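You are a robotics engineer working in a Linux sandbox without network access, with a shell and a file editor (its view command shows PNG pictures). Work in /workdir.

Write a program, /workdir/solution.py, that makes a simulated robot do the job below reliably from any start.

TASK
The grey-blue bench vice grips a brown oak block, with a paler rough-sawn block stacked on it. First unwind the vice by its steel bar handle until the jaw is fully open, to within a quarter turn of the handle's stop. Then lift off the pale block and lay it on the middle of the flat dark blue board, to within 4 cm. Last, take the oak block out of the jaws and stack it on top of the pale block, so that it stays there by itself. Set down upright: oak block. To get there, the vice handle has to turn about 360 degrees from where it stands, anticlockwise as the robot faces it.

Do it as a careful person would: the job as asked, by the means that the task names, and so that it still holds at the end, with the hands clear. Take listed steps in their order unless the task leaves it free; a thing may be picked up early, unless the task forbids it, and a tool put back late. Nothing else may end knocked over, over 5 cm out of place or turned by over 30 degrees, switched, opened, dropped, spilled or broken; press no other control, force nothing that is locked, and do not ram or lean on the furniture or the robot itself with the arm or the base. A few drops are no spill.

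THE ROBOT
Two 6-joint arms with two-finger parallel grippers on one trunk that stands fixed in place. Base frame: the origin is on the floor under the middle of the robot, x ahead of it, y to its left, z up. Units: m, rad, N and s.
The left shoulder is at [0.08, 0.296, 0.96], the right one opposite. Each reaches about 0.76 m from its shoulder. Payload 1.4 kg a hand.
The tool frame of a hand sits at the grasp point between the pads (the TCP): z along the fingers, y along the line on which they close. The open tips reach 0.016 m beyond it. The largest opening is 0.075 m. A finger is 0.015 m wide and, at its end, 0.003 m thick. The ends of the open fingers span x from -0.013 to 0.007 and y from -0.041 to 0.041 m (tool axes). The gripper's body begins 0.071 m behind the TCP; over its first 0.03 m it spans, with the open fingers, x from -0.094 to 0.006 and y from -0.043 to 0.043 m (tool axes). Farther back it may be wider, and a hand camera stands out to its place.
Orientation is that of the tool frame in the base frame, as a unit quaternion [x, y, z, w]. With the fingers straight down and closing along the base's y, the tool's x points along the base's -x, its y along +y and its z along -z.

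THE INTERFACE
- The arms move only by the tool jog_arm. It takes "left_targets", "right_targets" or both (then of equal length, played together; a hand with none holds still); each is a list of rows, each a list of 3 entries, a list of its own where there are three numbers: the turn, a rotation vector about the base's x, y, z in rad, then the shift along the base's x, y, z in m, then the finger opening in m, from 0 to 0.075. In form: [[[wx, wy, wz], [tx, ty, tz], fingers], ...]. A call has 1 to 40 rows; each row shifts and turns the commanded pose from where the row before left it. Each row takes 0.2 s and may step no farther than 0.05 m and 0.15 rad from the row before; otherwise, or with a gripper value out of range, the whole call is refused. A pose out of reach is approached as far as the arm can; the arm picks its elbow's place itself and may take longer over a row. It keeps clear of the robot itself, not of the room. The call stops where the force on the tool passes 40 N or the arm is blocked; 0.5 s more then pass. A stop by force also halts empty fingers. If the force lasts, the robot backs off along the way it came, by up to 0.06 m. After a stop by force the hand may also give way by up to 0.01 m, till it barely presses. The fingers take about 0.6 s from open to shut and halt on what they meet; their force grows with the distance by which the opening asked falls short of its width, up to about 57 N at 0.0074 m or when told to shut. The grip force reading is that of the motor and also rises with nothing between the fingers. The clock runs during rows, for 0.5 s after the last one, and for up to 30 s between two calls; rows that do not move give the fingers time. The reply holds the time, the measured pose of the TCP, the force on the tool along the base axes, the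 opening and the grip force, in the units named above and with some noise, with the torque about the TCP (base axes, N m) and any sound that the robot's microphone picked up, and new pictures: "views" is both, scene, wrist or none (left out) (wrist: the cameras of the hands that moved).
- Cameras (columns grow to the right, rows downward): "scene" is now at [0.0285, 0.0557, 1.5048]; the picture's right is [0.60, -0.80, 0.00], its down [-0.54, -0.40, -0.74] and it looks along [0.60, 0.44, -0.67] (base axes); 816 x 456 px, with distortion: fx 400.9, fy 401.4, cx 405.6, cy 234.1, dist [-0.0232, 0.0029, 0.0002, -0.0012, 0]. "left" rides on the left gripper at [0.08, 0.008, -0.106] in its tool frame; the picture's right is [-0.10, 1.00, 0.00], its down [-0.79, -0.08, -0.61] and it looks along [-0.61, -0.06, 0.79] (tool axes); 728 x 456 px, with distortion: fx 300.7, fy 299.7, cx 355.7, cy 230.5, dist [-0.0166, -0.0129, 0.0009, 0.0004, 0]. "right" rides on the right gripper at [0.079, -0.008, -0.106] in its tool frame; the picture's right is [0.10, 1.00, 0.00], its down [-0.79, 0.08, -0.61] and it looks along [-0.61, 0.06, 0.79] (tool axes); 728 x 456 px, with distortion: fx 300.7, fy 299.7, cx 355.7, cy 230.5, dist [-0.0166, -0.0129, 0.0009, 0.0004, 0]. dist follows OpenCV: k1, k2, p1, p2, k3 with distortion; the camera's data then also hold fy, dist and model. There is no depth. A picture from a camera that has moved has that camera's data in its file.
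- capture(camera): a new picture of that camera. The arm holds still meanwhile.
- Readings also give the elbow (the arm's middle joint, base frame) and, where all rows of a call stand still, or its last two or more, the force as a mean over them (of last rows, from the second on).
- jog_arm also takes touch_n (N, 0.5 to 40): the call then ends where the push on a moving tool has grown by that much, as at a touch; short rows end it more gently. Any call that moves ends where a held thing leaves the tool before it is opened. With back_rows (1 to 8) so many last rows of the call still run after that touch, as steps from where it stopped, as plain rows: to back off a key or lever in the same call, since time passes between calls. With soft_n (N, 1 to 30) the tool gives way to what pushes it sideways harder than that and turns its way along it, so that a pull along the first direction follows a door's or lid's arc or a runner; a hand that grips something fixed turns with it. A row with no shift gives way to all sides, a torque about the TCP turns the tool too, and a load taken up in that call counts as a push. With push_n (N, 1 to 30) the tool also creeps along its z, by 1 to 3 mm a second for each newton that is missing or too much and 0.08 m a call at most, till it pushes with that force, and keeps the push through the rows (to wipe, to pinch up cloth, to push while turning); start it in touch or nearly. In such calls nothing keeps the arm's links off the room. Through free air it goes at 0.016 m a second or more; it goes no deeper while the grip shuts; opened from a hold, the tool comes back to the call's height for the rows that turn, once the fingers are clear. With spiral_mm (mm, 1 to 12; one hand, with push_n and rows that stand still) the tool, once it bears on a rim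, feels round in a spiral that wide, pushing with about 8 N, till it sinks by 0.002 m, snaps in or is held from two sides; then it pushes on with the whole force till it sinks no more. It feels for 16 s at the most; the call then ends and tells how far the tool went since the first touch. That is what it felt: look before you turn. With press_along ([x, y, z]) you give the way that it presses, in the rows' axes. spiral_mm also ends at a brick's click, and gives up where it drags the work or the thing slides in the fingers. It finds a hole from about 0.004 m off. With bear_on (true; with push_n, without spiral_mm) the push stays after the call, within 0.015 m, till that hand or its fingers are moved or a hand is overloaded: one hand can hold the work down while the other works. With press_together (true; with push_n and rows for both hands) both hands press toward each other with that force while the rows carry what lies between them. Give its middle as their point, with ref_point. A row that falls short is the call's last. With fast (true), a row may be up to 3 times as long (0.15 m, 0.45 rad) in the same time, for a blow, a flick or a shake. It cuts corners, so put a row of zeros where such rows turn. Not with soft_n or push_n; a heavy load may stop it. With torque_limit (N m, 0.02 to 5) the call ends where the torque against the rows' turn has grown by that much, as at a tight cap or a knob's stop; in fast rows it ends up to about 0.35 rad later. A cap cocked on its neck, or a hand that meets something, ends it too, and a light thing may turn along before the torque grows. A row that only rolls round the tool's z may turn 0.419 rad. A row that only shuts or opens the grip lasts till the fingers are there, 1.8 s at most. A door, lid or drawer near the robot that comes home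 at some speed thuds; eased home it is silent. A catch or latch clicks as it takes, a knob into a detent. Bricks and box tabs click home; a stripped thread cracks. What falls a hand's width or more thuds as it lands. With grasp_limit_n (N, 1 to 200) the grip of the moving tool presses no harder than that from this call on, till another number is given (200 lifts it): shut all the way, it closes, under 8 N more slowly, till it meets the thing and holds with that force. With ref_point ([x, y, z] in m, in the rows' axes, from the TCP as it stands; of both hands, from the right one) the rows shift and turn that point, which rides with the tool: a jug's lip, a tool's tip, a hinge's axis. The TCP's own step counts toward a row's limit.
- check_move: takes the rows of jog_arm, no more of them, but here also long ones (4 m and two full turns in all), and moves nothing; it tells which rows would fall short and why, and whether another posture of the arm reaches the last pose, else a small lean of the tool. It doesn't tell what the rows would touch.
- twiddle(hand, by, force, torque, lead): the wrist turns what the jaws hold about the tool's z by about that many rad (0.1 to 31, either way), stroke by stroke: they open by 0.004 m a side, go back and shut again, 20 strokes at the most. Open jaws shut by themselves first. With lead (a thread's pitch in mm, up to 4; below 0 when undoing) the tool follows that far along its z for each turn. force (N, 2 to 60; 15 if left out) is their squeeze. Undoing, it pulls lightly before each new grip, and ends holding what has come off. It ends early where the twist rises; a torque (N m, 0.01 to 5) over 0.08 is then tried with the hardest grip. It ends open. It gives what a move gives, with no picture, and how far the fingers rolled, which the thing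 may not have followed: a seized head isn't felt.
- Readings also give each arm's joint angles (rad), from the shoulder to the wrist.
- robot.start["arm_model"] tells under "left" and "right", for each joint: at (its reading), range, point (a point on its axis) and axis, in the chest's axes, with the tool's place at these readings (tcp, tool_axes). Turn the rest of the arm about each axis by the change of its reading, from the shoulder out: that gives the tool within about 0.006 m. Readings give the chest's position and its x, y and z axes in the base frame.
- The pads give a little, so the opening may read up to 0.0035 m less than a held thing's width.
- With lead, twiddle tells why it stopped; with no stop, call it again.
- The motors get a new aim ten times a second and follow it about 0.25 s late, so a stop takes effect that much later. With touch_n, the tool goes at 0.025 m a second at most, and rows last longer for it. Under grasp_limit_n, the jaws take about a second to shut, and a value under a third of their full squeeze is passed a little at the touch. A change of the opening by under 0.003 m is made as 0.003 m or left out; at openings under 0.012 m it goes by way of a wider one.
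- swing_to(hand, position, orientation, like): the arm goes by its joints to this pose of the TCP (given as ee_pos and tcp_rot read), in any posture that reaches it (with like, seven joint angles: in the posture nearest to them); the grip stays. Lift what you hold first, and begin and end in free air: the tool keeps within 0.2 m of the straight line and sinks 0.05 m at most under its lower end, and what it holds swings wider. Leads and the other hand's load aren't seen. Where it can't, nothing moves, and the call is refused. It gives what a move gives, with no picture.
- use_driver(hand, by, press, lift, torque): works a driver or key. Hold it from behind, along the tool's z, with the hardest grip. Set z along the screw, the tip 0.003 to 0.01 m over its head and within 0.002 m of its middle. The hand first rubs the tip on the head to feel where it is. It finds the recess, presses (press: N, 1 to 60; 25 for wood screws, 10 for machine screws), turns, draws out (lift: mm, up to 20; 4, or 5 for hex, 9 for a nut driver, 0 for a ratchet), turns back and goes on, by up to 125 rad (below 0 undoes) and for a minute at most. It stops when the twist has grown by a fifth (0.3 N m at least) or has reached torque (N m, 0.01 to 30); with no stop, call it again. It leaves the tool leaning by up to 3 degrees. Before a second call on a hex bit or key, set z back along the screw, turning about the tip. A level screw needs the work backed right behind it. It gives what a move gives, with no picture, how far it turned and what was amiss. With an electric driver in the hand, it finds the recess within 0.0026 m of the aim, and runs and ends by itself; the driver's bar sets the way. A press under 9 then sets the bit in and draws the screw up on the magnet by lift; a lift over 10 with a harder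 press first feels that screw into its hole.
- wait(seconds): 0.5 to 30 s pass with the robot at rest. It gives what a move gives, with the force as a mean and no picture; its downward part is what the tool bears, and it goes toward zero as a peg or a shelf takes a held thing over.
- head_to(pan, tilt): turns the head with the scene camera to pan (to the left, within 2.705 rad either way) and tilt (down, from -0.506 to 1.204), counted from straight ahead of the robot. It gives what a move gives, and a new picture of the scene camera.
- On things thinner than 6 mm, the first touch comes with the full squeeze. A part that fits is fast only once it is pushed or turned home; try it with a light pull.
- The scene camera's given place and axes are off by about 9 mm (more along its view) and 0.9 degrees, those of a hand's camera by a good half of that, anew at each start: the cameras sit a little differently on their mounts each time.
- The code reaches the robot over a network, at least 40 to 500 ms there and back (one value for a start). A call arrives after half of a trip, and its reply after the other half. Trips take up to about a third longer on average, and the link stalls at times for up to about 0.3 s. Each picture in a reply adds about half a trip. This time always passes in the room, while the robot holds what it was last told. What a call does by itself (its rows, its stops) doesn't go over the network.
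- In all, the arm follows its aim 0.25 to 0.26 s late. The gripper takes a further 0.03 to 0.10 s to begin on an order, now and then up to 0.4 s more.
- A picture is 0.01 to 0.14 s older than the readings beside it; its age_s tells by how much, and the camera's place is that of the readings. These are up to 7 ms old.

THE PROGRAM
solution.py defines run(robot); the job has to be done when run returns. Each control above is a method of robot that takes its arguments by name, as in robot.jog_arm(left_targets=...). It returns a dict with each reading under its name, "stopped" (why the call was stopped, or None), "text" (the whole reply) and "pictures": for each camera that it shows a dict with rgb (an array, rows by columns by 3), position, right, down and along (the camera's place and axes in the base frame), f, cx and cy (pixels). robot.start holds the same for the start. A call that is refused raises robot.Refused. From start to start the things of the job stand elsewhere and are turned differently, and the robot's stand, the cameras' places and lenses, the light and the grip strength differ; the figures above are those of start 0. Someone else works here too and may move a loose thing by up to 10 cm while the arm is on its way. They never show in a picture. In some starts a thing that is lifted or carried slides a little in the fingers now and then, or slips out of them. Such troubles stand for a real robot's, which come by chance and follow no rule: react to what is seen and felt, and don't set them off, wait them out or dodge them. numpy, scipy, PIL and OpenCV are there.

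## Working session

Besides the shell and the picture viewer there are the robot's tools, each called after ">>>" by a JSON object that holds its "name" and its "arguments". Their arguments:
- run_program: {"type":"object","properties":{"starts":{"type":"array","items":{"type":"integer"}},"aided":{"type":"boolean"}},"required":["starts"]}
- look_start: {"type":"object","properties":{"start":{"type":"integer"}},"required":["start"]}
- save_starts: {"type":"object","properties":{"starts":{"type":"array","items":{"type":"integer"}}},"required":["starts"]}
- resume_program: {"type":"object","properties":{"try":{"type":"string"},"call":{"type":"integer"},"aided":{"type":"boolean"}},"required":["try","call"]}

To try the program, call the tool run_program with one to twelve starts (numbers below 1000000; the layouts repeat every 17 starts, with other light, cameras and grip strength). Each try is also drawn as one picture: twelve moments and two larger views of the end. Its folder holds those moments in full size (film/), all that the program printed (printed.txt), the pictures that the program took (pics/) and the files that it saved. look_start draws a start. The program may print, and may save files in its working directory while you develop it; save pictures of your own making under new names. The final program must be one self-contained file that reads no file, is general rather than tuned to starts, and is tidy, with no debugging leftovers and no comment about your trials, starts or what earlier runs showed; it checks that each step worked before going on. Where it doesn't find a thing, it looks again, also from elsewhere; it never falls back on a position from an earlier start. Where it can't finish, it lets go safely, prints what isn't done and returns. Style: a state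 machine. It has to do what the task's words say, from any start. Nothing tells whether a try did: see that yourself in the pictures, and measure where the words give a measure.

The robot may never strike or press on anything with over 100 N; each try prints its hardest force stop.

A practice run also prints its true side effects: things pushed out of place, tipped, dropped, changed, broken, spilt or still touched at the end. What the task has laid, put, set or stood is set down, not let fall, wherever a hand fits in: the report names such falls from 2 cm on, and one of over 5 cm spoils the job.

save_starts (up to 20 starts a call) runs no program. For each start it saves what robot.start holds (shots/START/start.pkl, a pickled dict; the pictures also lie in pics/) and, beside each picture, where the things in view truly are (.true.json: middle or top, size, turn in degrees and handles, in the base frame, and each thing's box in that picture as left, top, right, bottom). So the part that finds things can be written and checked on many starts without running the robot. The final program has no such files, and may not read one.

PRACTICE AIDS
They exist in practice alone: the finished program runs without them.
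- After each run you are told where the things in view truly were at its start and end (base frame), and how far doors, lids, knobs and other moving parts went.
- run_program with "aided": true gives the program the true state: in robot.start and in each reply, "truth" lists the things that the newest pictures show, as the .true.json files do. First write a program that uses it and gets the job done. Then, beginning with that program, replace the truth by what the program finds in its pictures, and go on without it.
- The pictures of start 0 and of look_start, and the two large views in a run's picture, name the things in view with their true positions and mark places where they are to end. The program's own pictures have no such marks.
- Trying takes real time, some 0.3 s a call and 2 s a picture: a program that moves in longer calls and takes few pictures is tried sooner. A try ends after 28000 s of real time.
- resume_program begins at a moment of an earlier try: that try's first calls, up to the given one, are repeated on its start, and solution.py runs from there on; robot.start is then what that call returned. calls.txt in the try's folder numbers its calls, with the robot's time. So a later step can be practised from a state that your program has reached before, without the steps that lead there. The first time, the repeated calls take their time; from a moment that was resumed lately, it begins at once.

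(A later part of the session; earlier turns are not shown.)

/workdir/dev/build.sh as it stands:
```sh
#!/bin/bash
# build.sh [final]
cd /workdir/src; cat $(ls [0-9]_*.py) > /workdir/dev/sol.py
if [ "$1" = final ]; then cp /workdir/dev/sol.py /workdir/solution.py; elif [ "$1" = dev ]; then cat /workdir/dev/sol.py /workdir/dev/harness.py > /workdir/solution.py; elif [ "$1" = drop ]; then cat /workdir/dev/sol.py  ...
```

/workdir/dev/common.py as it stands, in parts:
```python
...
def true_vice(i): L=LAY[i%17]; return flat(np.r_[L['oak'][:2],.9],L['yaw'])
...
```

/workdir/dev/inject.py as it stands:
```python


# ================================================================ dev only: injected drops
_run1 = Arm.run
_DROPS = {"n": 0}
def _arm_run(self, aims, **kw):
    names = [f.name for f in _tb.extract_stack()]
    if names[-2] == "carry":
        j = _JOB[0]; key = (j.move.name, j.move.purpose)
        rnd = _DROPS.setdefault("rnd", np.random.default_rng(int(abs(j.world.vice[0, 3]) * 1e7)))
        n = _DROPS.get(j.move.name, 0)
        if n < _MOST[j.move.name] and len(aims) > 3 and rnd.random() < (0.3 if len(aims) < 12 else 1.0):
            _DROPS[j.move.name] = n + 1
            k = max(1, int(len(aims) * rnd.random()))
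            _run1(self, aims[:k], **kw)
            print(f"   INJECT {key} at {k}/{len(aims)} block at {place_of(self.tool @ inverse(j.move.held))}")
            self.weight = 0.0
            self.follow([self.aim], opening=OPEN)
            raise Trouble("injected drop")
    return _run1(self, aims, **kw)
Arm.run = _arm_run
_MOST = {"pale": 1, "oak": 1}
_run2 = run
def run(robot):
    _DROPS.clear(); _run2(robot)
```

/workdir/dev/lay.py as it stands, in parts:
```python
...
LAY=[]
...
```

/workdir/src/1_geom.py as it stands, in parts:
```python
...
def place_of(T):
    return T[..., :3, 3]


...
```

```bash
cd /workdir && bash dev/build.sh final && grep INJECT runs/010_*/printed.txt; cat dev/show.py; cat dev/common.py; python dev/show.py 10_40 | cut -c1-220 | tail -n +25 | head -120
```

```text
runs/010_start34/printed.txt:   INJECT ('pale', 'aside') at 8/27 block at [0.4885 0.2244 1.0771]
runs/010_start34/printed.txt:   INJECT ('oak', 'stack') at 16/19 block at [0.6325 0.4068 1.0272]
runs/010_start35/printed.txt:   INJECT ('pale', 'aside') at 20/25 block at [0.427  0.3006 0.9764]
runs/010_start35/printed.txt:   INJECT ('oak', 'stack') at 1/27 block at [0.5643 0.1736 1.0627]
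runs/010_start38/printed.txt:   INJECT ('pale', 'aside') at 3/5 block at [ 0.7397 -0.0188  1.0698]
runs/010_start40/printed.txt:   INJECT ('pale', 'lay') at 25/28 block at [0.7688 0.2094 0.9796]
runs/010_start40/printed.txt:   INJECT ('oak', 'stack') at 8/27 block at [0.652  0.0693 1.0474]
runs/010_start41/printed.txt:   INJECT ('pale', 'lay') at 15/33 block at [0.5569 0.4581 1.0708]
runs/010_start41/printed.txt:   INJECT ('oak', 'stack') at 25/27 block at [0.6012 0.6442 1.0305]
runs/010_start43/printed.txt:   INJECT ('pale', 'lay') at 30/33 block at [0.6522 0.6089 0.9855]
runs/010_start43/printed.txt:   INJECT ('oak', 'stack') at 23/25 block at [0.6516 0.5889 1.019 ]
runs/010_start46/printed.txt:   INJECT ('pale', 'lay') at 19/33 block at [0.5571 0.5154 1.0753]
runs/010_start46/printed.txt:   INJECT ('oak', 'stack') at 5/26 block at [0.4762 0.3623 1.0744]
runs/010_start47/printed.txt:   INJECT ('pale', 'lay') at 26/30 block at [0.5453 0.5836 0.9653]
runs/010_start47/printed.txt:   INJECT ('oak', 'stack') at 5/7 block at [0.5363 0.3244 1.0452]
import sys,glob,re
n,st=(sys.argv[1].split('_')+['*'])[:2]; n=int(n); a=int(sys.argv[2]) if len(sys.argv)>2 else 0; b=int(sys.argv[3]) if len(sys.argv)>3 else 10**6
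f=glob.glob(f'/workdir/runs/{n:03d}_start{st}/printed.txt')[0]; k=0; prev=''; pend=[]
def flush():
    global pend
    if pend:
        best=sorted(pend,key=lambda l:-float(l.split('merit=')[1])); print(best[0]+(f'  (+{len(pend)-1} next {[l.split("merit=")[1] for l in best[1:3]]})' if len(pend)>1 else ''))
    pend=[]
for l in open(f):
    l=l.rstrip(); m=re.match(r'  #(\d+)',l)
    if m: k=int(m[1])
    if not a<=k<=b: continue
    l=re.sub(r'(?<=\d)\.(?=[ \]])','',l); l=re.sub(r'\s+',' ',l).replace('[ ','[').replace(' ]',']').replace('jog_arm ','').replace('-0 ','0 ').replace('-0]','0]')
    l=re.sub(r'(\d\.\d{3})\d',r'\1',l)
    if l.startswith(' fit') and (' search ' in l or 'find_vice' in l):
        if pend and pend[0].split()[1:4]!=l.split()[1:4] and 'find_vice' not in l: flush()
        pend.append(l); continue
    flush()
    if l.startswith(' truth'):
        if l==prev: continue
        prev=l
    if '!!' in l: l=l[:150]
    if 'STATES' in l: l=l[:400]
    if '-v' not in sys.argv and re.match(r' #\d+ ',l): l=re.sub(r' g=\S+| M=\[.*?\]','',l) if 'unwind ' not in l else l
    print(l)
flush()
import sys,time,json,pickle,os; sys.path.insert(0,'/workdir/dev')
from viz import Canvas,sheet
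from lay import LAY
from sol import *
np.set_printoptions(precision=3,suppress=True,linewidth=200)
def tool_of(r,h): return pose(r[h+'_ee_pos'],Rotation.from_quat(r[h+'_tcp_rot']).as_matrix())
def screens(r,cam):
    if cam!='scene': return hand_outlines(tool_of(r,cam),r[cam+'_width'],.003)
    return [c for h in ARM_BASE for c in hand_outlines(tool_of(r,h),r[h+'_width'],.008)+[s.corners(.01) for s in arm_solids(h,tool_of(r,h))]]
def start(i): return pickle.load(open(f'/workdir/shots/{i}/start.pkl','rb'))
def true_vice(i): L=LAY[i%17]; return flat(np.r_[L['oak'][:2],.9],L['yaw'])
import glob
def load(n):
    n,st=(str(n).split('_')+['*'])[:2]
    d=glob.glob(f'/workdir/runs/{int(n):03d}_start{st}')[0]; L=pickle.load(open(d+'/log.pkl','rb')); L['dir']=d
    if 'fingers' not in L['views'][0]:
        if not os.path.exists(d+'/fingers.pkl'):
            r=R(); r.start=start(int(d.split('start')[-1])); k=Link(r)
            for s in ARM_BASE: k.find_fingers(s,r.start['pictures'][s])
            pickle.dump({s:f.__dict__ for s,f in k.fingers.items()},open(d+'/fingers.pkl','wb'))
        for V in L['views']: V['fingers']=pickle.load(open(d+'/fingers.pkl','rb'))
    return L
def picture(V): return dict(V['pic'],rgb=cv2.imdecode(V['jpg'],cv2.IMREAD_COLOR))
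class R: pass
def link_of(V):
    r=R(); r.start=V['readings']; return Link(r)
def view_of(V):
    k=link_of(V)
    if V.get('fingers'): k.fingers={s:Fit(**dict(f,found=1.)) for s,f in V['fingers'].items()}
    return k.view(V['camera'],picture(V))
def world_of(V):
    w=World(V["world"]["vice"]); d=dict(V["world"])
    if "slant" in d: d["first_slant"]=d.pop("slant")-d["turned"]
    w.__dict__.update(d); return w
def draw_solid(c,s,col=(0,255,0)):
    from viz import boxedges
    c.edges(boxedges(-s.half,s.half),place_of(s.frame),turn_of(s.frame),col)
def canvas(V,roi=None,k=2):
    p=picture(V); p={k_:(np.array(x) if isinstance(x,list) else x) for k_,x in p.items()}
    if V['camera']!='scene':
        F=view_of(V).frame; p.update(position=F[:3,3],right=F[:3,0],down=F[:3,1],along=F[:3,2])
    return Canvas(p,roi,k)
 -> UNWIND cpu=5.1 turned=195 slant=195 lbias=[22 -5 18][-1.8 -0.8 -2.1] rbias=[22 -5 18][0 0 0]
== UNWIND
 #14 unwind/travel/_arm_run l n=32 t=58.2 p=[0.383 -0.012 0.944] e=[-1 0 0] [0 0 0] w=0.074 F=[-1.3, -0.2, 2.2] m=58
 #15 capture unwind/take_bearings
 fit v3 find_fingers moved=[-1 0 -6] [0.1 -0.2 -0.1] found=0.86 col=0.41 n=162 merit=0.40
 truth pale[0.62, -0.02, 1.052]y90t0 oak[0.622, -0.02, 0.995]y90t0 board[0.835, 0.219, 0.909]y54t0 h165.2
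 fit v3 take_bearings moved=[0 0 1] [-0.4 0 -0.6] found=0.68 col=0.77 n=830 merit=0.38
 #16 unwind/move/_arm_run l n=2 t=62.9 p=[0.402 -0.010 0.942] e=[-2 2 -1] [0 0 0] w=0.074 F=[-1.9, 2.3, 2.1] m=62
 #17 grip/move/_arm_run l n=3 t=64.1 p=[0.433 -0.010 0.943] e=[-1 1 -1] [0 0 0] w=0.074 F=[-4.1, 5.0, 2.7] m=67
 #18 grip/hold/_arm_run l n=1 t=65.3 p=[0.434 -0.010 0.943] e=[0 1 0] [0 0 0] w=0.025 F=[-1.9, 0.6, 0.8] m=67
 #19 unwind l n=32 t=72.3 p=[0.425 -0.024 0.951] e=[-4 -3 5] [1 -1 -1] w=0.025 g=57.1 F=[-2.8, 0.9, 0.2] M=[0.41, -0.62, -0.05] m=33
 #20 unwind/let_go/relax l n=1 t=73.2 p=[0.424 -0.025 0.952] e=[-2 -2 1] [0 0 0] w=0.025 F=[2.0, -1.8, -1.5] m=27
 #21 let_go/hold/_arm_run l n=1 t=74.4 p=[0.424 -0.025 0.952] e=[-1 -1 1] [0 0 0] w=0.074 F=[1.6, -0.6, 0.2] m=27
 #22 unwind/let_go l n=5 t=76.0 p=[0.374 -0.022 0.948] e=[-1 2 -2] [0 0 0] w=0.074 F=[1.9, -1.8, -4.3] m=15
 -> UNWIND cpu=5.3 turned=374 slant=374 lbias=[22 -5 20][-2.2 -0.8 -2.6] rbias=[22 -5 20][0 0 0]
== UNWIND
 #23 unwind/travel/_arm_run l n=32 t=85.0 p=[0.377 -0.012 0.942] e=[-2 0 -1] [0 0 0] w=0.074 F=[-2.3, 3.1, 2.0] m=57
 #24 capture unwind/take_bearings
 truth pale[0.62, -0.02, 1.052]y90t0 oak[0.622, -0.02, 0.995]y90t0 board[0.835, 0.219, 0.909]y54t0 h0.0
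 fit v4 take_bearings moved=[1 -1 0] [0.5 0.1 0.6] found=0.55 col=0.75 n=807 merit=0.25
 #25 unwind/move/_arm_run l n=4 t=89.7 p=[0.398 -0.011 0.944] e=[-2 1 -1] [0 0 0] w=0.074 F=[-2.3, 3.2, 1.4] m=57
 #26 grip/move/_arm_run l n=3 t=91.0 p=[0.428 -0.010 0.945] e=[-2 1 0] [0 0 0] w=0.074 F=[-3.2, 3.2, 1.6] m=63
 #27 grip/hold/_arm_run l n=1 t=92.2 p=[0.428 -0.010 0.945] e=[-2 1 0] [0 0 0] w=0.025 F=[-2.7, 2.7, 1.5] m=63
 #28 unwind l n=35 t=95.7 p=[0.428 -0.013 0.944] e=[3 8 -2] [166 0 -1] w=0.026 g=57.4 F=[-0.6, 0.9, 1.7] M=[0.27, -0.14, 0.22] m=32
 !! stopped in row 8 (left hand): the torque grew by the amount asked; the commanded pose is now the measured one ['stopped in row 8 (left hand): the 
 #29 unwind/let_go/relax l n=1 t=96.5 p=[0.428 -0.013 0.944] e=[0 0 0] [0 0 0] w=0.025 F=[0.1, -0.6, 0.2] m=75
 #30 let_go/hold/_arm_run l n=1 t=97.8 p=[0.428 -0.013 0.944] e=[0 0 0] [-1 0 0] w=0.074 F=[-0.4, 0.3, 1.5] m=75
 #31 unwind/let_go l n=6 t=99.6 p=[0.378 -0.013 0.941] e=[0 0 -3] [-1 0 0] w=0.074 F=[2.5, -2.4, -2.4] m=65
 -> ASSESS cpu=5.2 turned=389 slant=389 lbias=[23 -6 20][-1.7 -0.7 -2] rbias=[23 -6 20][0 0 0]
== ASSESS
 #32 park/travel/_arm_run l n=32 t=108.3 p=[0.181 0.590 1.25] e=[1 2 -2] [-1 -1 1] w=0.074 F=[0.0, -0.7, -6.0] m=77
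 #33 capture assess
 truth pale[0.62, -0.02, 1.052]y90t0 oak[0.622, -0.02, 0.995]y90t0 board[0.835, 0.219, 0.909]y54t0 h1.8
 fit v5 search board [0.802 0.228 0.898] y54.4 t0.9 -true=[-32 10 -11] moved=[0 0 0] [-0.6 0.7 0.1] found=0.91 col=0.59 n=107 merit=0.51
 fit v5 search oak [0.600 -0.013 0.985] y91.2 t0.2 -true=[-21 7 -10] moved=[6 1 0] [-0.1 -0.1 0.3] found=0.93 col=0.89 n=65 merit=0.64
 fit v5 search pale [0.600 -0.012 1.042] y0.8 t0.5 -true=[-20 8 -9] moved=[5 2 0] [-0.4 0.3 0] found=0.99 col=0.85 n=103 merit=0.77
 -> PICK cpu=9.7 turned=369 slant=369 lbias=[23 -6 20][-1.7 -0.7 -2] rbias=[23 -6 20][0 0 0]
 MOVE pale left lay d=0.072 h=0.004 pitch=30 goal=[0.782 0.228 0.930] y0
== PICK
 #34 pick/travel/_arm_run l n=26 t=124.2 p=[0.463 -0.014 1.081] e=[1 1 0] [-1 0 1] w=0.074 F=[0.2, -0.9, 1.1] m=35
 #35 capture pick/take_bearings
 fit v6 take_bearings moved=[5 -5 1] [-1 0.4 -1.3] found=0.74 col=0.62 n=440 merit=0.39
 fit v6 <lambda> pale [0.621 -0.034 1.064] y-2.3 t2.9 -true=[1 -14 12] moved=[-2 0 1] [-0.1 -0.2 0.1] found=0.79 col=0.39 n=82 merit=0.31
 fit v6 <lambda> pale [0.619 -0.030 1.064] y0.1 t2.6 -true=[0 -10 12] moved=[-3 4 1] [0.1 0 2.5] found=0.85 col=0.39 n=82 merit=0.35
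 #36 pick/move/_arm_run l n=1 t=128.4 p=[0.462 -0.015 1.082] e=[0 0 1] [-1 0 1] w=0.074 F=[-2.5, 0.9, -1.3] m=30
 #37 grip/move/_arm_run l n=8 t=130.6 p=[0.522 -0.015 1.046] e=[0 0 0] [-1 0 1] w=0.074 F=[-2.9, 3.3, -0.4] m=20
 #38 grip/hold/_arm_run l n=1 t=132.2 p=[0.523 -0.015 1.046] e=[1 0 0] [-1 0 1] w=0.044 F=[-4.9, 4.3, -0.9] m=20
 #39 pick/hold/_arm_run l n=4 t=133.6 p=[0.525 -0.016 1.048] e=[2 -1 2] [-1 0 1] w=0.044 F=[-2.0, 2.2, -2.0] m=20
 #40 pick/move/_arm_run l n=6 t=135.4 p=[0.523 -0.014 1.079] e=[1 1 3] [-1 -1 1] w=0.044 F=[-7.1, 4.9, -6.3] m=3
 -> CARRY cpu=5.1 turned=369 slant=369 lbias=[27 -11 20][-2.8 -0.6 -3.1] rbias=[27 -11 20][0 0 0]
== CARRY
 #41 carry/_arm_run l n=2 t=136.7 p=[0.523 -0.014 1.079] e=[1 1 4] [-2 -1 1] w=0.044 F=[-5.8, 5.2, -5.5] m=3
 #42 settle/hold/_arm_run l n=2 t=137.7 p=[0.523 -0.016 1.077] e=[1 -2 1] [-1 0 0] w=0.044 F=[-4.1, 4.0, -4.7] m=3
 #43 carry/_arm_run l n=25 t=143.3 p=[0.697 0.209 0.983] e=[0 -2 6] [0 0 0] w=0.044 F=[-4.2, 0.6, -1.6] m=8
 INJECT ('pale', 'lay') at 25/28 block at [0.768 0.209 0.979]
 #44 carry/_arm_run l n=1 t=144.7 p=[0.697 0.209 0.975] e=[-1 -2 -2] [0 0 0] w=0.074 F=[5.8, -2.1, 1.9] m=8
carry: injected drop
 -> RECOVER cpu=0.3 turned=369 slant=369 lbias=[27 -11 20][-2.8 -0.6 -3.1] rbias=[27 -11 20][0 0 0]
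== RECOVER
 #45 free_hand/let_go/relax l n=1 t=145.5 p=[0.696 0.208 0.980] e=[0 -1 5] [-1 0 1] w=0.074 F=[-12.6, 2.0, -4.6] m=8
 #46 let_go/hold/_arm_run l n=1 t=146.3 p=[0.696 0.207 0.980] e=[0 -1 5] [-1 0 1] w=0.074 F=[-8.8, 1.5, -2.4] m=8
 #47 recover/free_hand/let_go l n=8 t=148.7 p=[0.637 0.211 1.006] e=[1 2 -5] [-1 0 1] w=0.074 F=[12.7, -1.8, 3.3] m=45
 -> ASSESS cpu=0.0 turned=369 slant=369 lbias=[27 -11 20][-2.8 -0.6 -3.1] rbias=[27 -11 20][0 0 0]
== ASSESS
 #48 park/travel/_arm_run l n=27 t=154.7 p=[0.178 0.592 1.253] e=[1 -1 2] [0 -1 0] w=0.074 F=[3.3, 1.2, 6.1] m=77
 #49 capture assess
 truth pale[0.793, 0.203, 0.941]y83t0 oak[0.622, -0.02, 0.995]y90t0 board[0.835, 0.219, 0.909]y54t0 h1.8
 fit v7 search board [0.803 0.228 0.897] y54.4 t0.9 -true=[-32 10 -11] moved=[1 0 0] [-0.6 0.6 0] found=0.87 col=0.39 n=107 merit=0.38
 fit v7 search oak [0.601 -0.012 0.985] y91.3 t0.2 -true=[-21 7 -10] moved=[6 1 0] [-0.1 -0.2 0.4] found=0.88 col=0.84 n=75 merit=0.57
 fit v7 search pale [0.764 0.212 0.929] y-5.9 t0.3 -true=[-29 10 -11] moved=[-2 4 0] [0 0.3 -5.9] found=0.83 col=0.72 n=91 merit=0.48  (+10 next ['0.46', '0.31'])
 -> PICK cpu=7.3 turned=369 slant=369 lbias=[27 -11 20][-2.8 -0.6 -3.1] rbias=[27 -11 20][0 0 0]
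 MOVE pale left lay d=0.072 h=0.011 pitch=30 goal=[0.776 0.231 0.929] y-6
== PICK
 #50 pick/travel/_arm_run l n=28 t=168.4 p=[0.637 0.228 0.972] e=[1 2 -1] [-1 1 2] w=0.074 F=[-8.2, 0.7, -0.2] m=70
 #51 capture pick/take_bearings
 fit v8 take_bearings moved=[6 3 4] [2.1 -2.6 -0.1] found=0.60 col=0.38 n=393 merit=0.19
 fit v8 <lambda> pale [0.796 0.197 0.961] y-9.3 t3.3 -true=[3 -6 21] moved=[-2 1 0] [0.1 -0.1 0] found=0.82 col=0.17 n=82 merit=0.24
 fit v8 <lambda> pale [0.795 0.197 0.962] y-9.1 t3.3 -true=[3 -5 21] moved=[-2 1 0] [0.1 -0.1 0.1] found=0.81 col=0.17 n=83 merit=0.23
 #52 pick/move/_arm_run l n=1 t=172.5 p=[0.638 0.227 0.968] e=[1 1 -5] [-1 1 1] w=0.074 F=[10.9, -0.3, 0.6] m=64
 #53 settle/hold/_arm_run l n=2 t=173.5 p=[0.637 0.226 0.972] e=[1 1 -1] [0 0 0] w=0.074 F=[6.7, 0.2, 1.4] m=64
 #54 grip/move/_arm_run l n=7 t=175.5 p=[0.691 0.221 0.945] e=[-1 1 4] [-1 -1 0] w=0.074 F=[-9.8, 0.3, -2.4] m=25
 #55 settle/hold/_arm_run l n=2 t=176.6 p=[0.692 0.219 0.942] e=[-1 -1 2] [0 0 0] w=0.074 F=[-8.2, 1.6, -1.3] m=25
 #56 grip/hold/_arm_run l n=1 t=178.1 p=[0.692 0.219 0.944] e=[-1 -1 3] [0 0 0] w=0.044 F=[-3.9, 0.2, 0.2] m=25
 #57 pick/hold/_arm_run l n=4 t=179.5 p=[0.693 0.219 0.946] e=[0 -1 6] [0 0 0] w=0.044 F=[-7.1, 1.0, -2.4] m=25
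 #58 pick/move/_arm_run l n=6 t=181.3 p=[0.694 0.219 0.976] e=[2 -1 5] [0 -1 0] w=0.044 F=[-9.7, 1.2, -4.4] m=14
 -> CARRY cpu=3.2 turned=369 slant=369 lbias=[31 -7 24][-0.5 -3.3 -3.4] rbias=[31 -7 24][0 0 0]
== CARRY
 #59 carry/_arm_run l n=2 t=182.5 p=[0.694 0.219 0.976] e=[2 -1 5] [0 -1 0] w=0.044 F=[-8.3, 1.7, -3.8] m=14
 #60 carry/_arm_run l n=3 t=183.8 p=[0.706 0.238 0.981] e=[2 0 8] [0 -1 0] w=0.044 F=[-12.0, 0.7, -5.3] m=4
 #61 settle/hold/_arm_run l n=2 t=184.8 p=[0.705 0.238 0.974] e=[1 0 0] [0 0 0] w=0.044 F=[-1.1, 0.3, -1.8] m=4
 #62 capture carry
 truth pale[0.804, 0.219, 0.97]y82t0 oak[0.622, -0.02, 0.995]y90t0 board[0.835, 0.219, 0.909]y54t0 h1.8
 fit v9 see_held pale [0.776 0.228 0.958] y-6.4 t1.1 -true=[-27 10 -11] moved=[-1 -3 -2] [0 1.1 -0.3] found=0.79 col=0.53 n=69 merit=0.34
 fit v9 search board [0.807 0.231 0.897] y54.5 t0.4 -true=[-27 12 -11] moved=[5 3 0] [0.3 0.3 0.1] found=0.83 col=0.36 n=70 merit=0.31
 -> PLACE cpu=1.2 turned=369 slant=369 lbias=[31 -7 24][-0.5 -3.3 -3.4] rbias=[31 -7 24][0 0 0]
== PLACE
 #63 place/move/_arm_run l n=1 t=186.8 p=[0.707 0.240 0.968] e=[3 -1 -6] [0 0 0] w=0.044 F=[17.2, -1.4, 1.3] m=7
 #64 settle/hold/_arm_run l n=2 t=187.8 p=[0.705 0.240 0.969] e=[1 -1 -5] [0 1 0] w=0.044 F=[5.7, -1.7, -2.5] m=7
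 #65 settle/hold/_arm_run l n=2 t=188.8 p=[0.704 0.240 0.975] e=[0 0 1] [0 0 0] w=0.044 F=[-0.7, -0.8, -1.6] m=7
 #66 place/move/_arm_run l n=7 t=190.8 p=[0.703 0.241 0.947] e=[-1 0 3] [0 0 0] w=0.044 F=[10.7, -1.0, 0.3] m=18
 #67 set_down/hold/_arm_run l n=5 t=192.5 p=[0.702 0.241 0.944] e=[-3 1 1] [0 0 0] w=0.044 F=[1.9, -0.2, 0.6] m=18
 #68 set_down/move/_arm_run l n=3 t=193.7 p=[0.703 0.241 0.944] e=[-1 0 8] [0 -1 0] w=0.044 F=[13.4, -1.5, 2.8] m=21
 #69 capture place
 truth pale[0.804, 0.222, 0.943]y83t2 oak[0.622, -0.02, 0.995]y90t0 board[0.835, 0.219, 0.909]y54t0 h1.8
 fit v10 see_held pale [0.777 0.231 0.930] y-5.1 t0.2 -true=[-26 10 -13] moved=[3 -1 0] [-0.2 0 0.6] found=0.83 col=0.60 n=60 merit=0.39
 fit v10 see_held pale [0.778 0.231 0.93] y-5.1 t0.2 -true=[-26 10 -13] moved=[1 -1 0] [-0.2 0 0.6] found=0.83 col=0.60 n=60 merit=0.39
 #70 place/let_go/relax l n=1 t=195.7 p=[0.701 0.241 0.944] e=[-2 0 -1] [-1 1 0] w=0.044 F=[-9.7, 0.7, -1.5] m=22
 #71 let_go/hold/_arm_run l n=1 t=196.7 p=[0.702 0.241 0.946] e=[-1 0 1] [-1 0 0] w=0.074 F=[-4.4, -0.1, -0.7] m=22
 #72 place/let_go l n=7 t=198.7 p=[0.648 0.246 0.970] e=[3 0 -5] [-1 1 1] w=0.074 F=[7.5, -1.5, 0.4] m=63
 -> ASSESS cpu=1.1 turned=369 slant=369 lbias=[31 -7 24][-0.5 -3.3 -3.4] rbias=[31 -7 24][0 0 0]
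== ASSESS
 #73 park/travel/_arm_run l n=27 t=204.8 p=[0.173 0.589 1.245] e=[1 0 -2] [-1 -1 0] w=0.074 F=[1.3, 0.3, -2.1] m=77
 #74 capture assess
 truth pale[0.803, 0.222, 0.941]y84t0 oak[0.622, -0.02, 0.995]y90t0 board[0.835, 0.219, 0.909]y54t0 h1.8
 fit v11 search board [0.803 0.228 0.897] y54.5 t0.8 -true=[-31 10 -11] moved=[1 0 0] [-0.6 0.6 0] found=0.90 col=0.48 n=93 merit=0.44
 fit v11 search oak [0.601 -0.012 0.985] y91.2 t0.3 -true=[-21 7 -10] moved=[6 1 1] [-0.2 -0.2 0.4] found=0.88 col=0.84 n=75 merit=0.57
 fit v11 search pale [0.775 0.232 0.929] y-5.2 t0.2 -true=[-27 10 -11] moved=[-2 0 0] [0 0.2 -0.1] found=0.84 col=0.72 n=90 merit=0.48
 -> PICK cpu=4.1 turned=369 slant=369 lbias=[31 -7 24][-0.5 -3.3 -3.4] rbias=[31 -7 24][0 0 0]
 MOVE oak left stack d=0.053 h=0.025 pitch=0 goal=[0.775 0.232 0.987] y-5
== PICK
```

```bash
cd /workdir && python dev/show.py 10_40 74 400 | cut -c1-200 | grep -v "^ fit v.* search" | head -90
```

```text
 #74 capture assess
 truth pale[0.803, 0.222, 0.941]y84t0 oak[0.622, -0.02, 0.995]y90t0 board[0.835, 0.219, 0.909]y54t0 h1.8
 -> PICK cpu=4.1 turned=369 slant=369 lbias=[31 -7 24][-0.5 -3.3 -3.4] rbias=[31 -7 24][0 0 0]
 MOVE oak left stack d=0.053 h=0.025 pitch=0 goal=[0.775 0.232 0.987] y-5
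== PICK
 #75 pick/travel/_arm_run l n=30 t=215.9 p=[0.593 0.144 1.014] e=[2 2 5] [-2 0 4] w=0.074 F=[-9.9, -4.2, 0.3] m=0
 #76 capture pick/take_bearings
 fit v12 take_bearings moved=[-15 1 -10] [3.4 -2 0.5] found=0.61 col=0.57 n=285 merit=0.24
 fit v12 <lambda> oak [0.607 -0.012 0.988] y87.8 t5.5 -true=[-15 7 -6] moved=[1 5 -2] [-0.1 0.4 -0.2] found=1.00 col=1.00 n=60 merit=0.80
 fit v12 <lambda> oak [0.608 -0.011 0.988] y88.5 t5.6 -true=[-14 8 -7] moved=[3 7 -3] [-0.1 0.4 0.5] found=1.00 col=1.00 n=60 merit=0.80
 #77 pick/move/_arm_run l n=2 t=220.3 p=[0.609 0.139 1.011] e=[17 -3 2] [-5 3 5] w=0.074 F=[12.3, 5.1, -1.1] m=-5
 !! None ['left hand out of reach, approached as far as the arm can: row 1 (row 1: joint 5 at its end (1 is at the shoulder); short by 0.008 m and 0.0
pick: the left arm stopped: out of reach
 -> RECOVER cpu=3.1 turned=369 slant=369 lbias=[17 -2 13][2.8 -4.7 -3.2] rbias=[17 -2 13][0 0 0]
== RECOVER
 #78 free_hand/let_go/relax l n=1 t=221.2 p=[0.608 0.139 1.015] e=[-1 0 4] [0 -1 1] w=0.074 F=[11.5, 2.6, -0.8] m=13
 #79 let_go/hold/_arm_run l n=1 t=222.0 p=[0.608 0.139 1.010] e=[-1 1 -1] [0 0 1] w=0.074 F=[6.0, 1.3, -1.2] m=13
 #80 recover/free_hand/let_go l n=11 t=225.0 p=[0.597 0.209 1.013] e=[0 -4 8] [-6 26 4] w=0.074 F=[8.4, 3.9, -0.6] m=-71
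 -> ASSESS cpu=0.0 turned=369 slant=369 lbias=[17 -2 13][2.8 -4.7 -3.2] rbias=[17 -2 13][0 0 0]
== ASSESS
 #81 park/travel/_arm_run l n=36 t=232.8 p=[0.183 0.580 1.268] e=[-3 -3 9] [1 0 0] w=0.074 F=[-0.7, 1.7, 2.3] m=77
 #82 capture assess
 -> PICK cpu=6.5 turned=369 slant=369 lbias=[17 -2 13][2.8 -4.7 -3.2] rbias=[17 -2 13][0 0 0]
 MOVE pale left lay d=0.056 h=0.011 pitch=30 goal=[0.777 0.231 0.929] y-6
== PICK
 #83 pick/travel/_arm_run l n=27 t=245.6 p=[0.643 0.241 0.989] e=[-4 -2 8] [0 0 0] w=0.074 F=[-3.5, 0.2, -0.4] m=72
 #84 capture pick/take_bearings
 fit v14 take_bearings moved=[14 -5 14] [-3 1.8 -1.2] found=0.67 col=0.34 n=330 merit=0.23
 fit v14 <lambda> pale [0.806 0.214 0.963] y-9.5 t3.3 -true=[4 -8 22] moved=[2 -1 0] [-0.1 -0.2 0.1] found=0.85 col=0.22 n=80 merit=0.28
 fit v14 <lambda> pale [0.807 0.211 0.963] y-11.1 t3.4 -true=[4 -11 22] moved=[2 -3 0] [-0.4 -0.2 -1.5] found=0.81 col=0.21 n=80 merit=0.25
 #85 pick/move/_arm_run l n=2 t=249.8 p=[0.642 0.240 0.989] e=[-4 -3 9] [1 0 0] w=0.074 F=[-8.2, 0.5, -1.0] m=51
 #86 settle/hold/_arm_run l n=2 t=250.8 p=[0.648 0.243 0.984] e=[2 0 3] [0 0 0] w=0.074 F=[-0.3, 0.1, 0.3] m=51
 #87 settle/hold/_arm_run l n=2 t=251.9 p=[0.646 0.243 0.977] e=[-1 -1 -3] [0 0 0] w=0.074 F=[7.6, -0.4, 2.5] m=51
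 #88 settle/hold/_arm_run l n=2 t=252.9 p=[0.646 0.245 0.980] e=[-1 1 -1] [0 1 0] w=0.074 F=[-5.8, 0.2, -1.3] m=51
 #89 grip/move/_arm_run l n=8 t=255.1 p=[0.714 0.237 0.938] e=[-2 0 -3] [0 1 0] w=0.074 F=[-17.5, 1.6, -3.9] m=2
 #90 pick/grip/relax l n=1 t=256.0 p=[0.712 0.236 0.936] e=[-1 -1 -2] [0 1 0] w=0.074 F=[9.1, 0.0, 0.1] m=3
 #91 grip/hold/_arm_run l n=1 t=257.5 p=[0.711 0.236 0.935] e=[-2 -1 -3] [0 1 0] w=0.044 F=[6.7, -0.4, 0.6] m=3
 #92 pick/hold/_arm_run l n=4 t=258.9 p=[0.711 0.236 0.939] e=[-3 -1 1] [1 0 0] w=0.044 F=[5.9, 0.2, -1.4] m=3
 #93 pick/move/_arm_run l n=6 t=260.8 p=[0.711 0.236 0.989] e=[-3 -1 21] [0 -2 0] w=0.044 F=[3.4, -0.8, -0.2] m=-8
 -> CARRY cpu=3.2 turned=369 slant=369 lbias=[34 -7 25][-0.4 -3.3 -4.3] rbias=[34 -7 25][0 0 0]
== CARRY
carry: there is no free way for the pale block
 -> RECOVER cpu=0.2 turned=369 slant=369 lbias=[34 -7 25][-0.4 -3.3 -4.3] rbias=[34 -7 25][0 0 0]
== RECOVER
 #94 set_down/hold/_arm_run l n=5 t=262.5 p=[0.703 0.237 0.966] e=[-11 0 -2] [1 2 0] w=0.044 F=[-12.7, 1.2, -3.5] m=-8
 #95 set_down/move/_arm_run l n=3 t=264.0 p=[0.707 0.237 0.940] e=[-7 0 -19] [1 3 0] w=0.044 F=[-8.4, 0.6, -3.2] m=-5
 #96 set_down/move/_arm_run l n=3 t=265.2 p=[0.711 0.236 0.938] e=[-3 -1 -14] [1 2 0] w=0.044 F=[11.4, -0.7, 0.6] m=-2
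 #97 free_hand/let_go/relax l n=1 t=266.0 p=[0.708 0.236 0.938] e=[-3 0 0] [0 1 0] w=0.044 F=[-12.5, 1.6, -3.5] m=-3
 #98 let_go/hold/_arm_run l n=1 t=267.0 p=[0.709 0.236 0.939] e=[-2 0 1] [0 0 0] w=0.074 F=[7.3, -0.1, 1.2] m=-3
 #99 recover/free_hand/let_go l n=8 t=269.3 p=[0.641 0.242 0.984] e=[-3 -1 3] [0 1 0] w=0.074 F=[12.6, -1.1, 2.5] m=42
 -> ASSESS cpu=0.0 turned=369 slant=369 lbias=[34 -7 25][-0.4 -3.3 -4.3] rbias=[34 -7 25][0 0 0]
== ASSESS
 #100 park/travel/_arm_run l n=27 t=275.3 p=[0.166 0.585 1.254] e=[-3 -3 8] [1 1 -1] w=0.074 F=[1.6, 0.9, 4.0] m=77
 #101 capture assess
 truth pale[0.797, 0.222, 0.941]y83t0 oak[0.622, -0.02, 0.995]y90t0 board[0.835, 0.219, 0.909]y54t0 h1.8
 -> PICK cpu=7.1 turned=369 slant=369 lbias=[34 -7 25][-0.4 -3.3 -4.3] rbias=[34 -7 25][0 0 0]
 MOVE pale left lay d=0.072 h=0.011 pitch=30 goal=[0.777 0.232 0.928] y-6
== PICK
 #102 pick/travel/_arm_run l n=27 t=288.6 p=[0.636 0.242 0.981] e=[-3 -2 9] [0 0 0] w=0.074 F=[-2.8, 0.7, 1.0] m=61
 #103 capture pick/take_bearings
 fit v16 take_bearings moved=[-2 -1 1] [0 0 1] found=0.66 col=0.32 n=328 merit=0.22
 fit v16 <lambda> pale [0.800 0.216 0.962] y-8.8 t3.4 -true=[4 -5 22] moved=[0 0 0] [-0.2 -0.1 0] found=0.70 col=0.12 n=83 merit=0.16
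 fit v16 <lambda> pale [0.799 0.216 0.962] y-9.2 t3.3 -true=[3 -6 22] moved=[-1 0 0] [-0.1 0 -0.4] found=0.79 col=0.12 n=83 merit=0.20
 #104 pick/move/_arm_run l n=1 t=292.8 p=[0.638 0.243 0.977] e=[-2 -1 5] [0 0 0] w=0.074 F=[10.8, -0.1, 0.6] m=63
 #105 settle/hold/_arm_run l n=2 t=293.8 p=[0.637 0.245 0.972] e=[-3 1 0] [0 0 0] w=0.074 F=[-2.3, 0.2, 0.6] m=63
 #106 grip/move/_arm_run l n=7 t=295.9 p=[0.693 0.239 0.944] e=[-2 0 4] [0 0 0] w=0.074 F=[-11.9, 0.9, -1.1] m=23
 #107 settle/hold/_arm_run l n=2 t=296.9 p=[0.696 0.239 0.941] e=[0 0 2] [0 0 0] w=0.074 F=[3.7, -0.8, 1.2] m=23
 #108 grip/hold/_arm_run l n=1 t=298.4 p=[0.696 0.238 0.941] e=[0 0 2] [0 0 0] w=0.044 F=[-6.8, 0.6, 0.5] m=23
 #109 pick/hold/_arm_run l n=4 t=299.8 p=[0.696 0.237 0.943] e=[1 -2 4] [0 0 0] w=0.044 F=[4.8, 0.0, -0.2] m=23
 #110 pick/move/_arm_run l n=6 t=301.7 p=[0.696 0.238 0.974] e=[0 -1 4] [0 -1 0] w=0.044 F=[-7.2, 0.5, -3.4] m=13
 -> CARRY cpu=3.2 turned=369 slant=369 lbias=[31 -8 26][-0.6 -3.4 -3.3] rbias=[31 -8 26][0 0 0]
== CARRY
 #111 carry/_arm_run l n=2 t=302.8 p=[0.696 0.238 0.974] e=[0 -1 4] [0 -1 0] w=0.044 F=[-7.1, 1.2, -3.8] m=13
 #112 carry/_arm_run l n=2 t=303.9 p=[0.706 0.237 0.978] e=[0 -2 7] [0 -1 0] w=0.044 F=[-16.9, 0.3, -6.0] m=3
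 #113 settle/hold/_arm_run l n=2 t=304.9 p=[0.706 0.238 0.972] e=[0 -1 1] [0 0 0] w=0.044 F=[-10.5, 0.1, -4.3] m=3
 #114 capture carry
 truth pale[0.806, 0.218, 0.971]y83t0 oak[0.622, -0.02, 0.995]y90t0 board[0.835, 0.219, 0.909]y54t0 h1.8
 fit v17 see_held pale [0.775 0.228 0.959] y-6.0 t0.1 -true=[-30 10 -12] moved=[-2 -3 -1] [-0.2 0.2 0.2] found=0.79 col=0.56 n=67 merit=0.35
 -> PLACE cpu=1.1 turned=369 slant=369 lbias=[31 -8 26][-0.6 -3.4 -3.3] rbias=[31 -8 26][0 0 0]
== PLACE
 #115 place/move/_arm_run l n=1 t=306.8 p=[0.708 0.24 0.973] e=[0 -2 1] [0 0 0] w=0.044 F=[-11.8, 0.6, -3.4] m=2
 #116 place/move/_arm_run l n=7 t=308.8 p=[0.712 0.241 0.944] e=[3 -1 2] [0 -1 0] w=0.044 F=[11.2, -1.2, 0.4] m=12
 #117 set_down/hold/_arm_run l n=5 t=310.4 p=[0.710 0.241 0.942] e=[2 -1 0] [0 -1 0] w=0.044 F=[0.8, -0.8, 0.4] m=12
 #118 set_down/move/_arm_run l n=3 t=311.7 p=[0.711 0.241 0.942] e=[3 -1 8] [0 -1 0] w=0.044 F=[8.4, -0.7, 3.4] m=15
 #119 capture place
 truth pale[0.811, 0.221, 0.943]y83t1 oak[0.622, -0.02, 0.995]y90t0 board[0.835, 0.219, 0.909]y54t0 h1.8
 fit v18 see_held pale [0.785 0.230 0.929] y-5.3 t0.3 -true=[-25 10 -14] moved=[5 0 0] [-0.1 0.3 0.8] found=0.88 col=0.57 n=59 merit=0.43
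 fit v18 see_held pale [0.785 0.230 0.929] y-5.3 t0.3 -true=[-25 10 -14] moved=[4 -1 0] [-0.1 0.3 0.8] found=0.88 col=0.57 n=59 merit=0.43
 #120 place/let_go/relax l n=1 t=313.6 p=[0.710 0.239 0.943] e=[0 -2 1] [0 0 0] w=0.044 F=[10.5, -0.2, 0.1] m=13
 #121 let_go/hold/_arm_run l n=1 t=314.6 p=[0.710 0.238 0.942] e=[-1 -2 1] [0 0 0] w=0.074 F=[2.7, -0.3, -1.0] m=13
```

```bash
cd /workdir && grep -h "out of reach, appr" runs/*/printed.txt | cut -c1-520 | sort | uniq | head -12; grep -h "!! " runs/009*/printed.txt runs/010*/printed.txt | grep -v "torque grew" | grep -v "out of reach" | cut -c1-330 | sed 's/[0-9.]\+/N/g' | sort | uniq -c | sort -rn | head -20; python dev/show.py 10_40 121 400 | cut -c1-200 | grep -v "^ fit v.* search" | grep -v "^ #" | head -50
```

```text
      !! None ['left hand out of reach, approached as far as the arm can: row 1 (row 1: joint 5 at its end (1 is at the shoulder); short by 0.007 m and 0.035 rad)']
      !! None ['left hand out of reach, approached as far as the arm can: row 1 (row 1: joint 5 at its end (1 is at the shoulder); short by 0.007 m and 0.07 rad)']
      !! None ['left hand out of reach, approached as far as the arm can: row 1 (row 1: joint 5 at its end (1 is at the shoulder); short by 0.008 m and 0.07 rad)']
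      !! None ['left hand out of reach, approached as far as the arm can: row 2 (row 2: the arm would meet the other arm; short by 0.011 m and 0.052 rad)']
      !! None ['left hand out of reach, approached as far as the arm can: row 5 (row 5: joint 5 at its end (1 is at the shoulder); short by 0.008 m and 0.035 rad)']
      !! None ['right hand out of reach, approached as far as the arm can: row 1 (row 1: the arm would meet the other arm; short by 0.008 m and 0.0 rad)']
      !! None ['right hand out of reach, approached as far as the arm can: row 1 (row 1: the arm would meet the other arm; short by 0.01 m and 0.0 rad)']
      !! None ['right hand out of reach, approached as far as the arm can: row 1 (row 1: the arm would meet the other arm; short by 0.011 m and 0.0 rad)']
      !! None ['right hand out of reach, approached as far as the arm can: row 1 (row 1: the arm would meet the other arm; short by 0.011 m and 0.035 rad)']
      !! None ['right hand out of reach, approached as far as the arm can: row 1 (row 1: the arm would meet the other arm; short by 0.012 m and 0.035 rad)']
      !! None ['right hand out of reach, approached as far as the arm can: row 1 (row 1: the arm would meet the other arm; short by 0.013 m and 0.035 rad)']
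      !! None ['right hand out of reach, approached as far as the arm can: row 1 (row 1: the arm would meet the other arm; short by 0.017 m and 0.052 rad)']
      2       !! stopped in row N (left hand): the held thing left the tool; the commanded pose is now the measured one ['stopped in row N (left hand): the held thing left the tool; the commanded pose is now the measured one']
      2       !! None ['heard: thud']
      1       !! stopped in row N (left hand): the force on the tool passed its limit at N N (the readings are from after the stop); the commanded pose is now the measured one ['stopped in row N (left hand): the force on the tool passed its limit at N N (the readings are from after the stop); the commanded pose is now the measured one
      1       !! stopped in row N (left hand): the arm was blocked; the commanded pose is now the measured one ['stopped in row N (left hand): the arm was blocked; the commanded pose is now the measured one']
 -> ASSESS cpu=1.0 turned=369 slant=369 lbias=[31 -8 26][-0.6 -3.4 -3.3] rbias=[31 -8 26][0 0 0]
== ASSESS
 truth pale[0.811, 0.221, 0.941]y83t0 oak[0.622, -0.02, 0.995]y90t0 board[0.835, 0.219, 0.909]y54t0 h1.8
 -> PICK cpu=3.7 turned=369 slant=369 lbias=[31 -8 26][-0.6 -3.4 -3.3] rbias=[31 -8 26][0 0 0]
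 MOVE oak left stack d=0.053 h=0.025 pitch=0 goal=[0.783 0.231 0.986] y-5
== PICK
 fit v20 take_bearings moved=[-15 2 -12] [3.4 -1.9 0.3] found=0.61 col=0.58 n=223 merit=0.25
 fit v20 <lambda> oak [0.607 -0.012 0.989] y87.7 t5.7 -true=[-14 7 -6] moved=[1 6 -2] [-0.2 0.2 -0.2] found=1.00 col=1.00 n=55 merit=0.79
 fit v20 <lambda> oak [0.609 -0.011 0.988] y88.8 t5.5 -true=[-13 9 -6] moved=[3 7 -2] [-0.2 0.3 0.8] found=0.98 col=1.00 n=54 merit=0.75
 !! None ['left hand out of reach, approached as far as the arm can: row 1 (row 1: joint 5 at its end (1 is at the shoulder); short by 0.007 m and 0.0
pick: the left arm stopped: out of reach
 -> RECOVER cpu=3.0 turned=369 slant=369 lbias=[16 -2 12][2.7 -5 -3.3] rbias=[16 -2 12][0 0 0]
== RECOVER
 -> ASSESS cpu=0.0 turned=369 slant=369 lbias=[16 -2 12][2.7 -5 -3.3] rbias=[16 -2 12][0 0 0]
== ASSESS
 -> PICK cpu=3.8 turned=369 slant=369 lbias=[16 -2 12][2.7 -5 -3.3] rbias=[16 -2 12][0 0 0]
 MOVE oak left stack d=0.053 h=0.025 pitch=0 goal=[0.783 0.231 0.986] y-5
== PICK
 fit v22 take_bearings moved=[3 -10 18] [-1.2 0.3 0] found=0.61 col=0.57 n=454 merit=0.25
 fit v22 <lambda> oak [0.610 -0.016 1.008] y87.6 t4.8 -true=[-11 3 13] moved=[2 8 -3] [-0.5 0 -0.1] found=1.00 col=1.00 n=75 merit=0.83
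 fit v22 <lambda> oak [0.611 -0.016 1.007] y88.4 t4.8 -true=[-10 4 13] moved=[3 9 -3] [-0.4 0 0.7] found=1.00 col=1.00 n=75 merit=0.83
 -> CARRY cpu=3.2 turned=369 slant=369 lbias=[23 -3 25][0.9 -4.7 -3.4] rbias=[23 -3 25][0 0 0]
== CARRY
 INJECT ('oak', 'stack') at 8/27 block at [0.652 0.069 1.047]
carry: injected drop
 -> RECOVER cpu=0.2 turned=369 slant=369 lbias=[23 -3 25][0.9 -4.7 -3.4] rbias=[23 -3 25][0 0 0]
== GIVE_UP
Not done: stack the oak block on it.
 -> END cpu=0.0 turned=369 slant=369 lbias=[23 -3 25][0.9 -4.7 -3.4] rbias=[23 -3 25][0 0 0]
 STATES SUR UNW UNW UNW ASS PIC CAR REC ASS PIC CAR PLA ASS PIC REC ASS PIC CAR REC ASS PIC CAR PLA ASS PIC REC ASS PIC CAR GIV | troubles: ['injected drop', 'the left arm stopped: out of reach', 'the
```

```bash
cd /workdir && cat dev/plans.py dev/mc_plans.py dev/lay.py | head -120; python - <<'E'
import sys; sys.path.insert(0,'dev')
from common import *
for i in range(17):
    L=LAY[i]; V=true_vice(i); print(i, place_of(V)[:2], round(np.degrees(L['yaw'])), {k:(np.round(v,3) if not isinstance(v,dict) else v) for k,v in L.items() if k not in('oak','yaw')})
E
```

```text
import sys; sys.path.insert(0,'/workdir/dev')
from common import *
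class R: pass
def setup(i):
    r=R(); r.start=start(i); link=Link(r); arms=[Arm(link,s) for s in ARM_BASE]
    L=LAY[i%17]; w=World(true_vice(i)); w.places['board']=flat(L['board'],L['byaw']); w.turned=2*np.pi
    return w,arms
def desc(w,m):
    g=m.held; goal=inverse(w.vice)@m.goal; T=m.goal@g; S=m.start@g
    e0=ease(m.arm,np.array([S,m.start@m.standoff,shifted(S,LIFT*UP)]),OPEN,w.obstacles(m.name)); e1=ease(m.arm,np.array([T,m.goal@m.standoff,shifted(T,LIFT*UP)]),OPEN,w.obstacles(m.name))
    off=np.linalg.norm(place_of(m.goal-w.places['board' if m.purpose=='lay' else 'pale'])[:2]) if m.purpose!='aside' else 0
    return f"{m.name:4s} {m.arm.side:5s} {m.purpose:5s} d={abs(g[0,3]):.3f} h={g[2,3]:.3f} pitch={np.degrees(np.arcsin(-g[2,2])):.0f} goal uv={place_of(goal)[:2]} yaw={np.degrees(np.arctan2(T[1,2],T[0,2])):.0f} off={off:.3f} ease {(e0*1000).round()} {(e1*1000).round()}"
if __name__=='__main__':
  for i in map(int,sys.argv[1:]):
    w,arms=setup(i); print('layout',i)
    for name,purpose in(('pale','lay'),('oak','stack')):
        for k in range(3):
            t=time.time(); m=plan_move(w,arms,name,purpose)
            if m is None: print('   NONE',name); break
            s=desc(w,m); t1=time.time()
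            wo,P=carrying_way(w,m,shifted(m.start,LIFT*UP)); s+=f' way {wo*1000:.1f} z {np.array(P)[:,2,3]}'
            print('  ',s,f'{t1-t:.1f}s {time.time()-t1:.1f}s',flush=True); w.places[name]=m.goal
            if m.purpose!='aside': break
import sys; sys.path.insert(0,'/workdir/dev')
from plans import *
seed=int(sys.argv[1]); rnd=np.random.default_rng(seed); mode=sys.argv[2]
for i in map(int,sys.argv[3:]):
    w,arms=setup(i)
    t=rnd.normal(size=3)*.006
    for a in arms: a.rebias(np.r_[t+rnd.normal(size=3)*.004,rnd.normal(size=3)*rad(2)])
    note=''
    if mode=='board':
        an=rnd.random()*6.28; r=.05+.05*rnd.random(); w.places['board']=shifted(w.places['board'],np.array([np.cos(an),np.sin(an),0])*r); note=f"board {place_of(w.places['board'])} dist {np.linalg.norm(place_of(w.places['board'])[:2]-(.08,.296)):.3f}"
    out=[]
    for name,purpose in(('pale','lay'),('oak','stack')):
        for k in range(4):
            m=plan_move(w,arms,name,purpose)
            if m is None: out.append('NONE '+name); break
            g=m.held; sk=np.degrees((heading(m.start)-heading(w.places[name])+np.pi/2)%np.pi-np.pi/2)
            out.append(f"{name}-{m.arm.side[0]}-{m.purpose} d{-g[0,3]*1000:.0f} p{np.degrees(np.arcsin(-g[2,2])):.0f} s{sk:.0f}"); w.places[name]=m.goal
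            if m.purpose!='aside': break
        if m is None: break
    print(i,note,' | '.join(out),flush=True)
import json,numpy as np
LAY=[]
for i in range(17):
    t={x['name']:x for x in json.load(open(f'/workdir/shots/{i}/pics/000_scene.true.json'))['things']}
    LAY.append(dict(i=i,oak=np.array(t['oak block']['centre']),pale=np.array(t['rough sawn block']['centre']),hub=np.array(t['vice handle']['centre']),yaw=np.radians(t['oak block']['yaw']-90),board=np.array(t['door blank offcut']['centre']),byaw=np.radians(t['door blank offcut']['yaw'])))
0 [0.56  0.178] 45 {'i': np.int64(0), 'pale': array([0.559, 0.177, 1.052]), 'hub': array([0.455, 0.073, 0.955]), 'board': array([0.625, 0.434, 0.909]), 'byaw': np.float64(3.002)}
1 [0.595 0.142] 45 {'i': np.int64(1), 'pale': array([0.594, 0.142, 1.052]), 'hub': array([0.49 , 0.037, 0.955]), 'board': array([0.649, 0.505, 0.909]), 'byaw': np.float64(-2.531)}
2 [0.595 0.142] 45 {'i': np.int64(2), 'pale': array([0.594, 0.142, 1.052]), 'hub': array([0.49 , 0.037, 0.955]), 'board': array([0.626, 0.433, 0.909]), 'byaw': np.float64(1.676)}
3 [0.736 0.072] 45 {'i': np.int64(3), 'pale': array([0.736, 0.071, 1.052]), 'hub': array([ 0.631, -0.033,  0.955]), 'board': array([0.669, 0.406, 0.909]), 'byaw': np.float64(-2.845)}
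4 [0.736 0.001] 45 {'i': np.int64(4), 'pale': array([0.736, 0.   , 1.052]), 'hub': array([ 0.631, -0.104,  0.955]), 'board': array([0.729, 0.268, 0.909]), 'byaw': np.float64(0.105)}
5 [0.595 0.142] 45 {'i': np.int64(5), 'pale': array([0.594, 0.142, 1.052]), 'hub': array([0.49 , 0.037, 0.955]), 'board': array([0.701, 0.49 , 0.909]), 'byaw': np.float64(2.601)}
6 [ 0.622 -0.02 ] 0 {'i': np.int64(6), 'pale': array([ 0.62 , -0.02 ,  1.052]), 'hub': array([ 0.473, -0.02 ,  0.955]), 'board': array([0.835, 0.219, 0.909]), 'byaw': np.float64(0.942)}
7 [0.524 0.284] 45 {'i': np.int64(7), 'pale': array([0.523, 0.283, 1.052]), 'hub': array([0.419, 0.179, 0.955]), 'board': array([0.595, 0.653, 0.909]), 'byaw': np.float64(0.559)}
8 [0.666 0.142] 45 {'i': np.int64(8), 'pale': array([0.665, 0.142, 1.052]), 'hub': array([0.561, 0.037, 0.955]), 'board': array([0.658, 0.511, 0.909]), 'byaw': np.float64(2.147)}
9 [0.524 0.284] 45 {'i': np.int64(9), 'pale': array([0.523, 0.283, 1.052]), 'hub': array([0.419, 0.179, 0.955]), 'board': array([0.648, 0.615, 0.909]), 'byaw': np.float64(-1.117)}
10 [0.666 0.072] 45 {'i': np.int64(10), 'pale': array([0.665, 0.071, 1.052]), 'hub': array([ 0.561, -0.033,  0.955]), 'board': array([0.73 , 0.411, 0.909]), 'byaw': np.float64(0.227)}
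11 [0.666 0.142] 45 {'i': np.int64(11), 'pale': array([0.665, 0.142, 1.052]), 'hub': array([0.561, 0.037, 0.955]), 'board': array([0.641, 0.419, 0.909]), 'byaw': np.float64(-2.862)}
12 [0.454 0.284] 45 {'i': np.int64(12), 'pale': array([0.453, 0.283, 1.052]), 'hub': array([0.349, 0.179, 0.955]), 'board': array([0.58 , 0.61 , 0.909]), 'byaw': np.float64(-2.094)}
13 [0.595 0.284] 45 {'i': np.int64(13), 'pale': array([0.594, 0.283, 1.052]), 'hub': array([0.49 , 0.179, 0.955]), 'board': array([0.556, 0.609, 0.909]), 'byaw': np.float64(-0.506)}
14 [0.595 0.213] 45 {'i': np.int64(14), 'pale': array([0.594, 0.212, 1.052]), 'hub': array([0.49 , 0.108, 0.955]), 'board': array([0.641, 0.559, 0.909]), 'byaw': np.float64(3.124)}
15 [0.736 0.001] 45 {'i': np.int64(15), 'pale': array([0.736, 0.   , 1.052]), 'hub': array([ 0.631, -0.104,  0.955]), 'board': array([0.749, 0.319, 0.909]), 'byaw': np.float64(2.007)}
16 [0.595 0.213] 45 {'i': np.int64(16), 'pale': array([0.594, 0.212, 1.052]), 'hub': array([0.49 , 0.108, 0.955]), 'board': array([0.711, 0.482, 0.909]), 'byaw': np.float64(1.745)}
```

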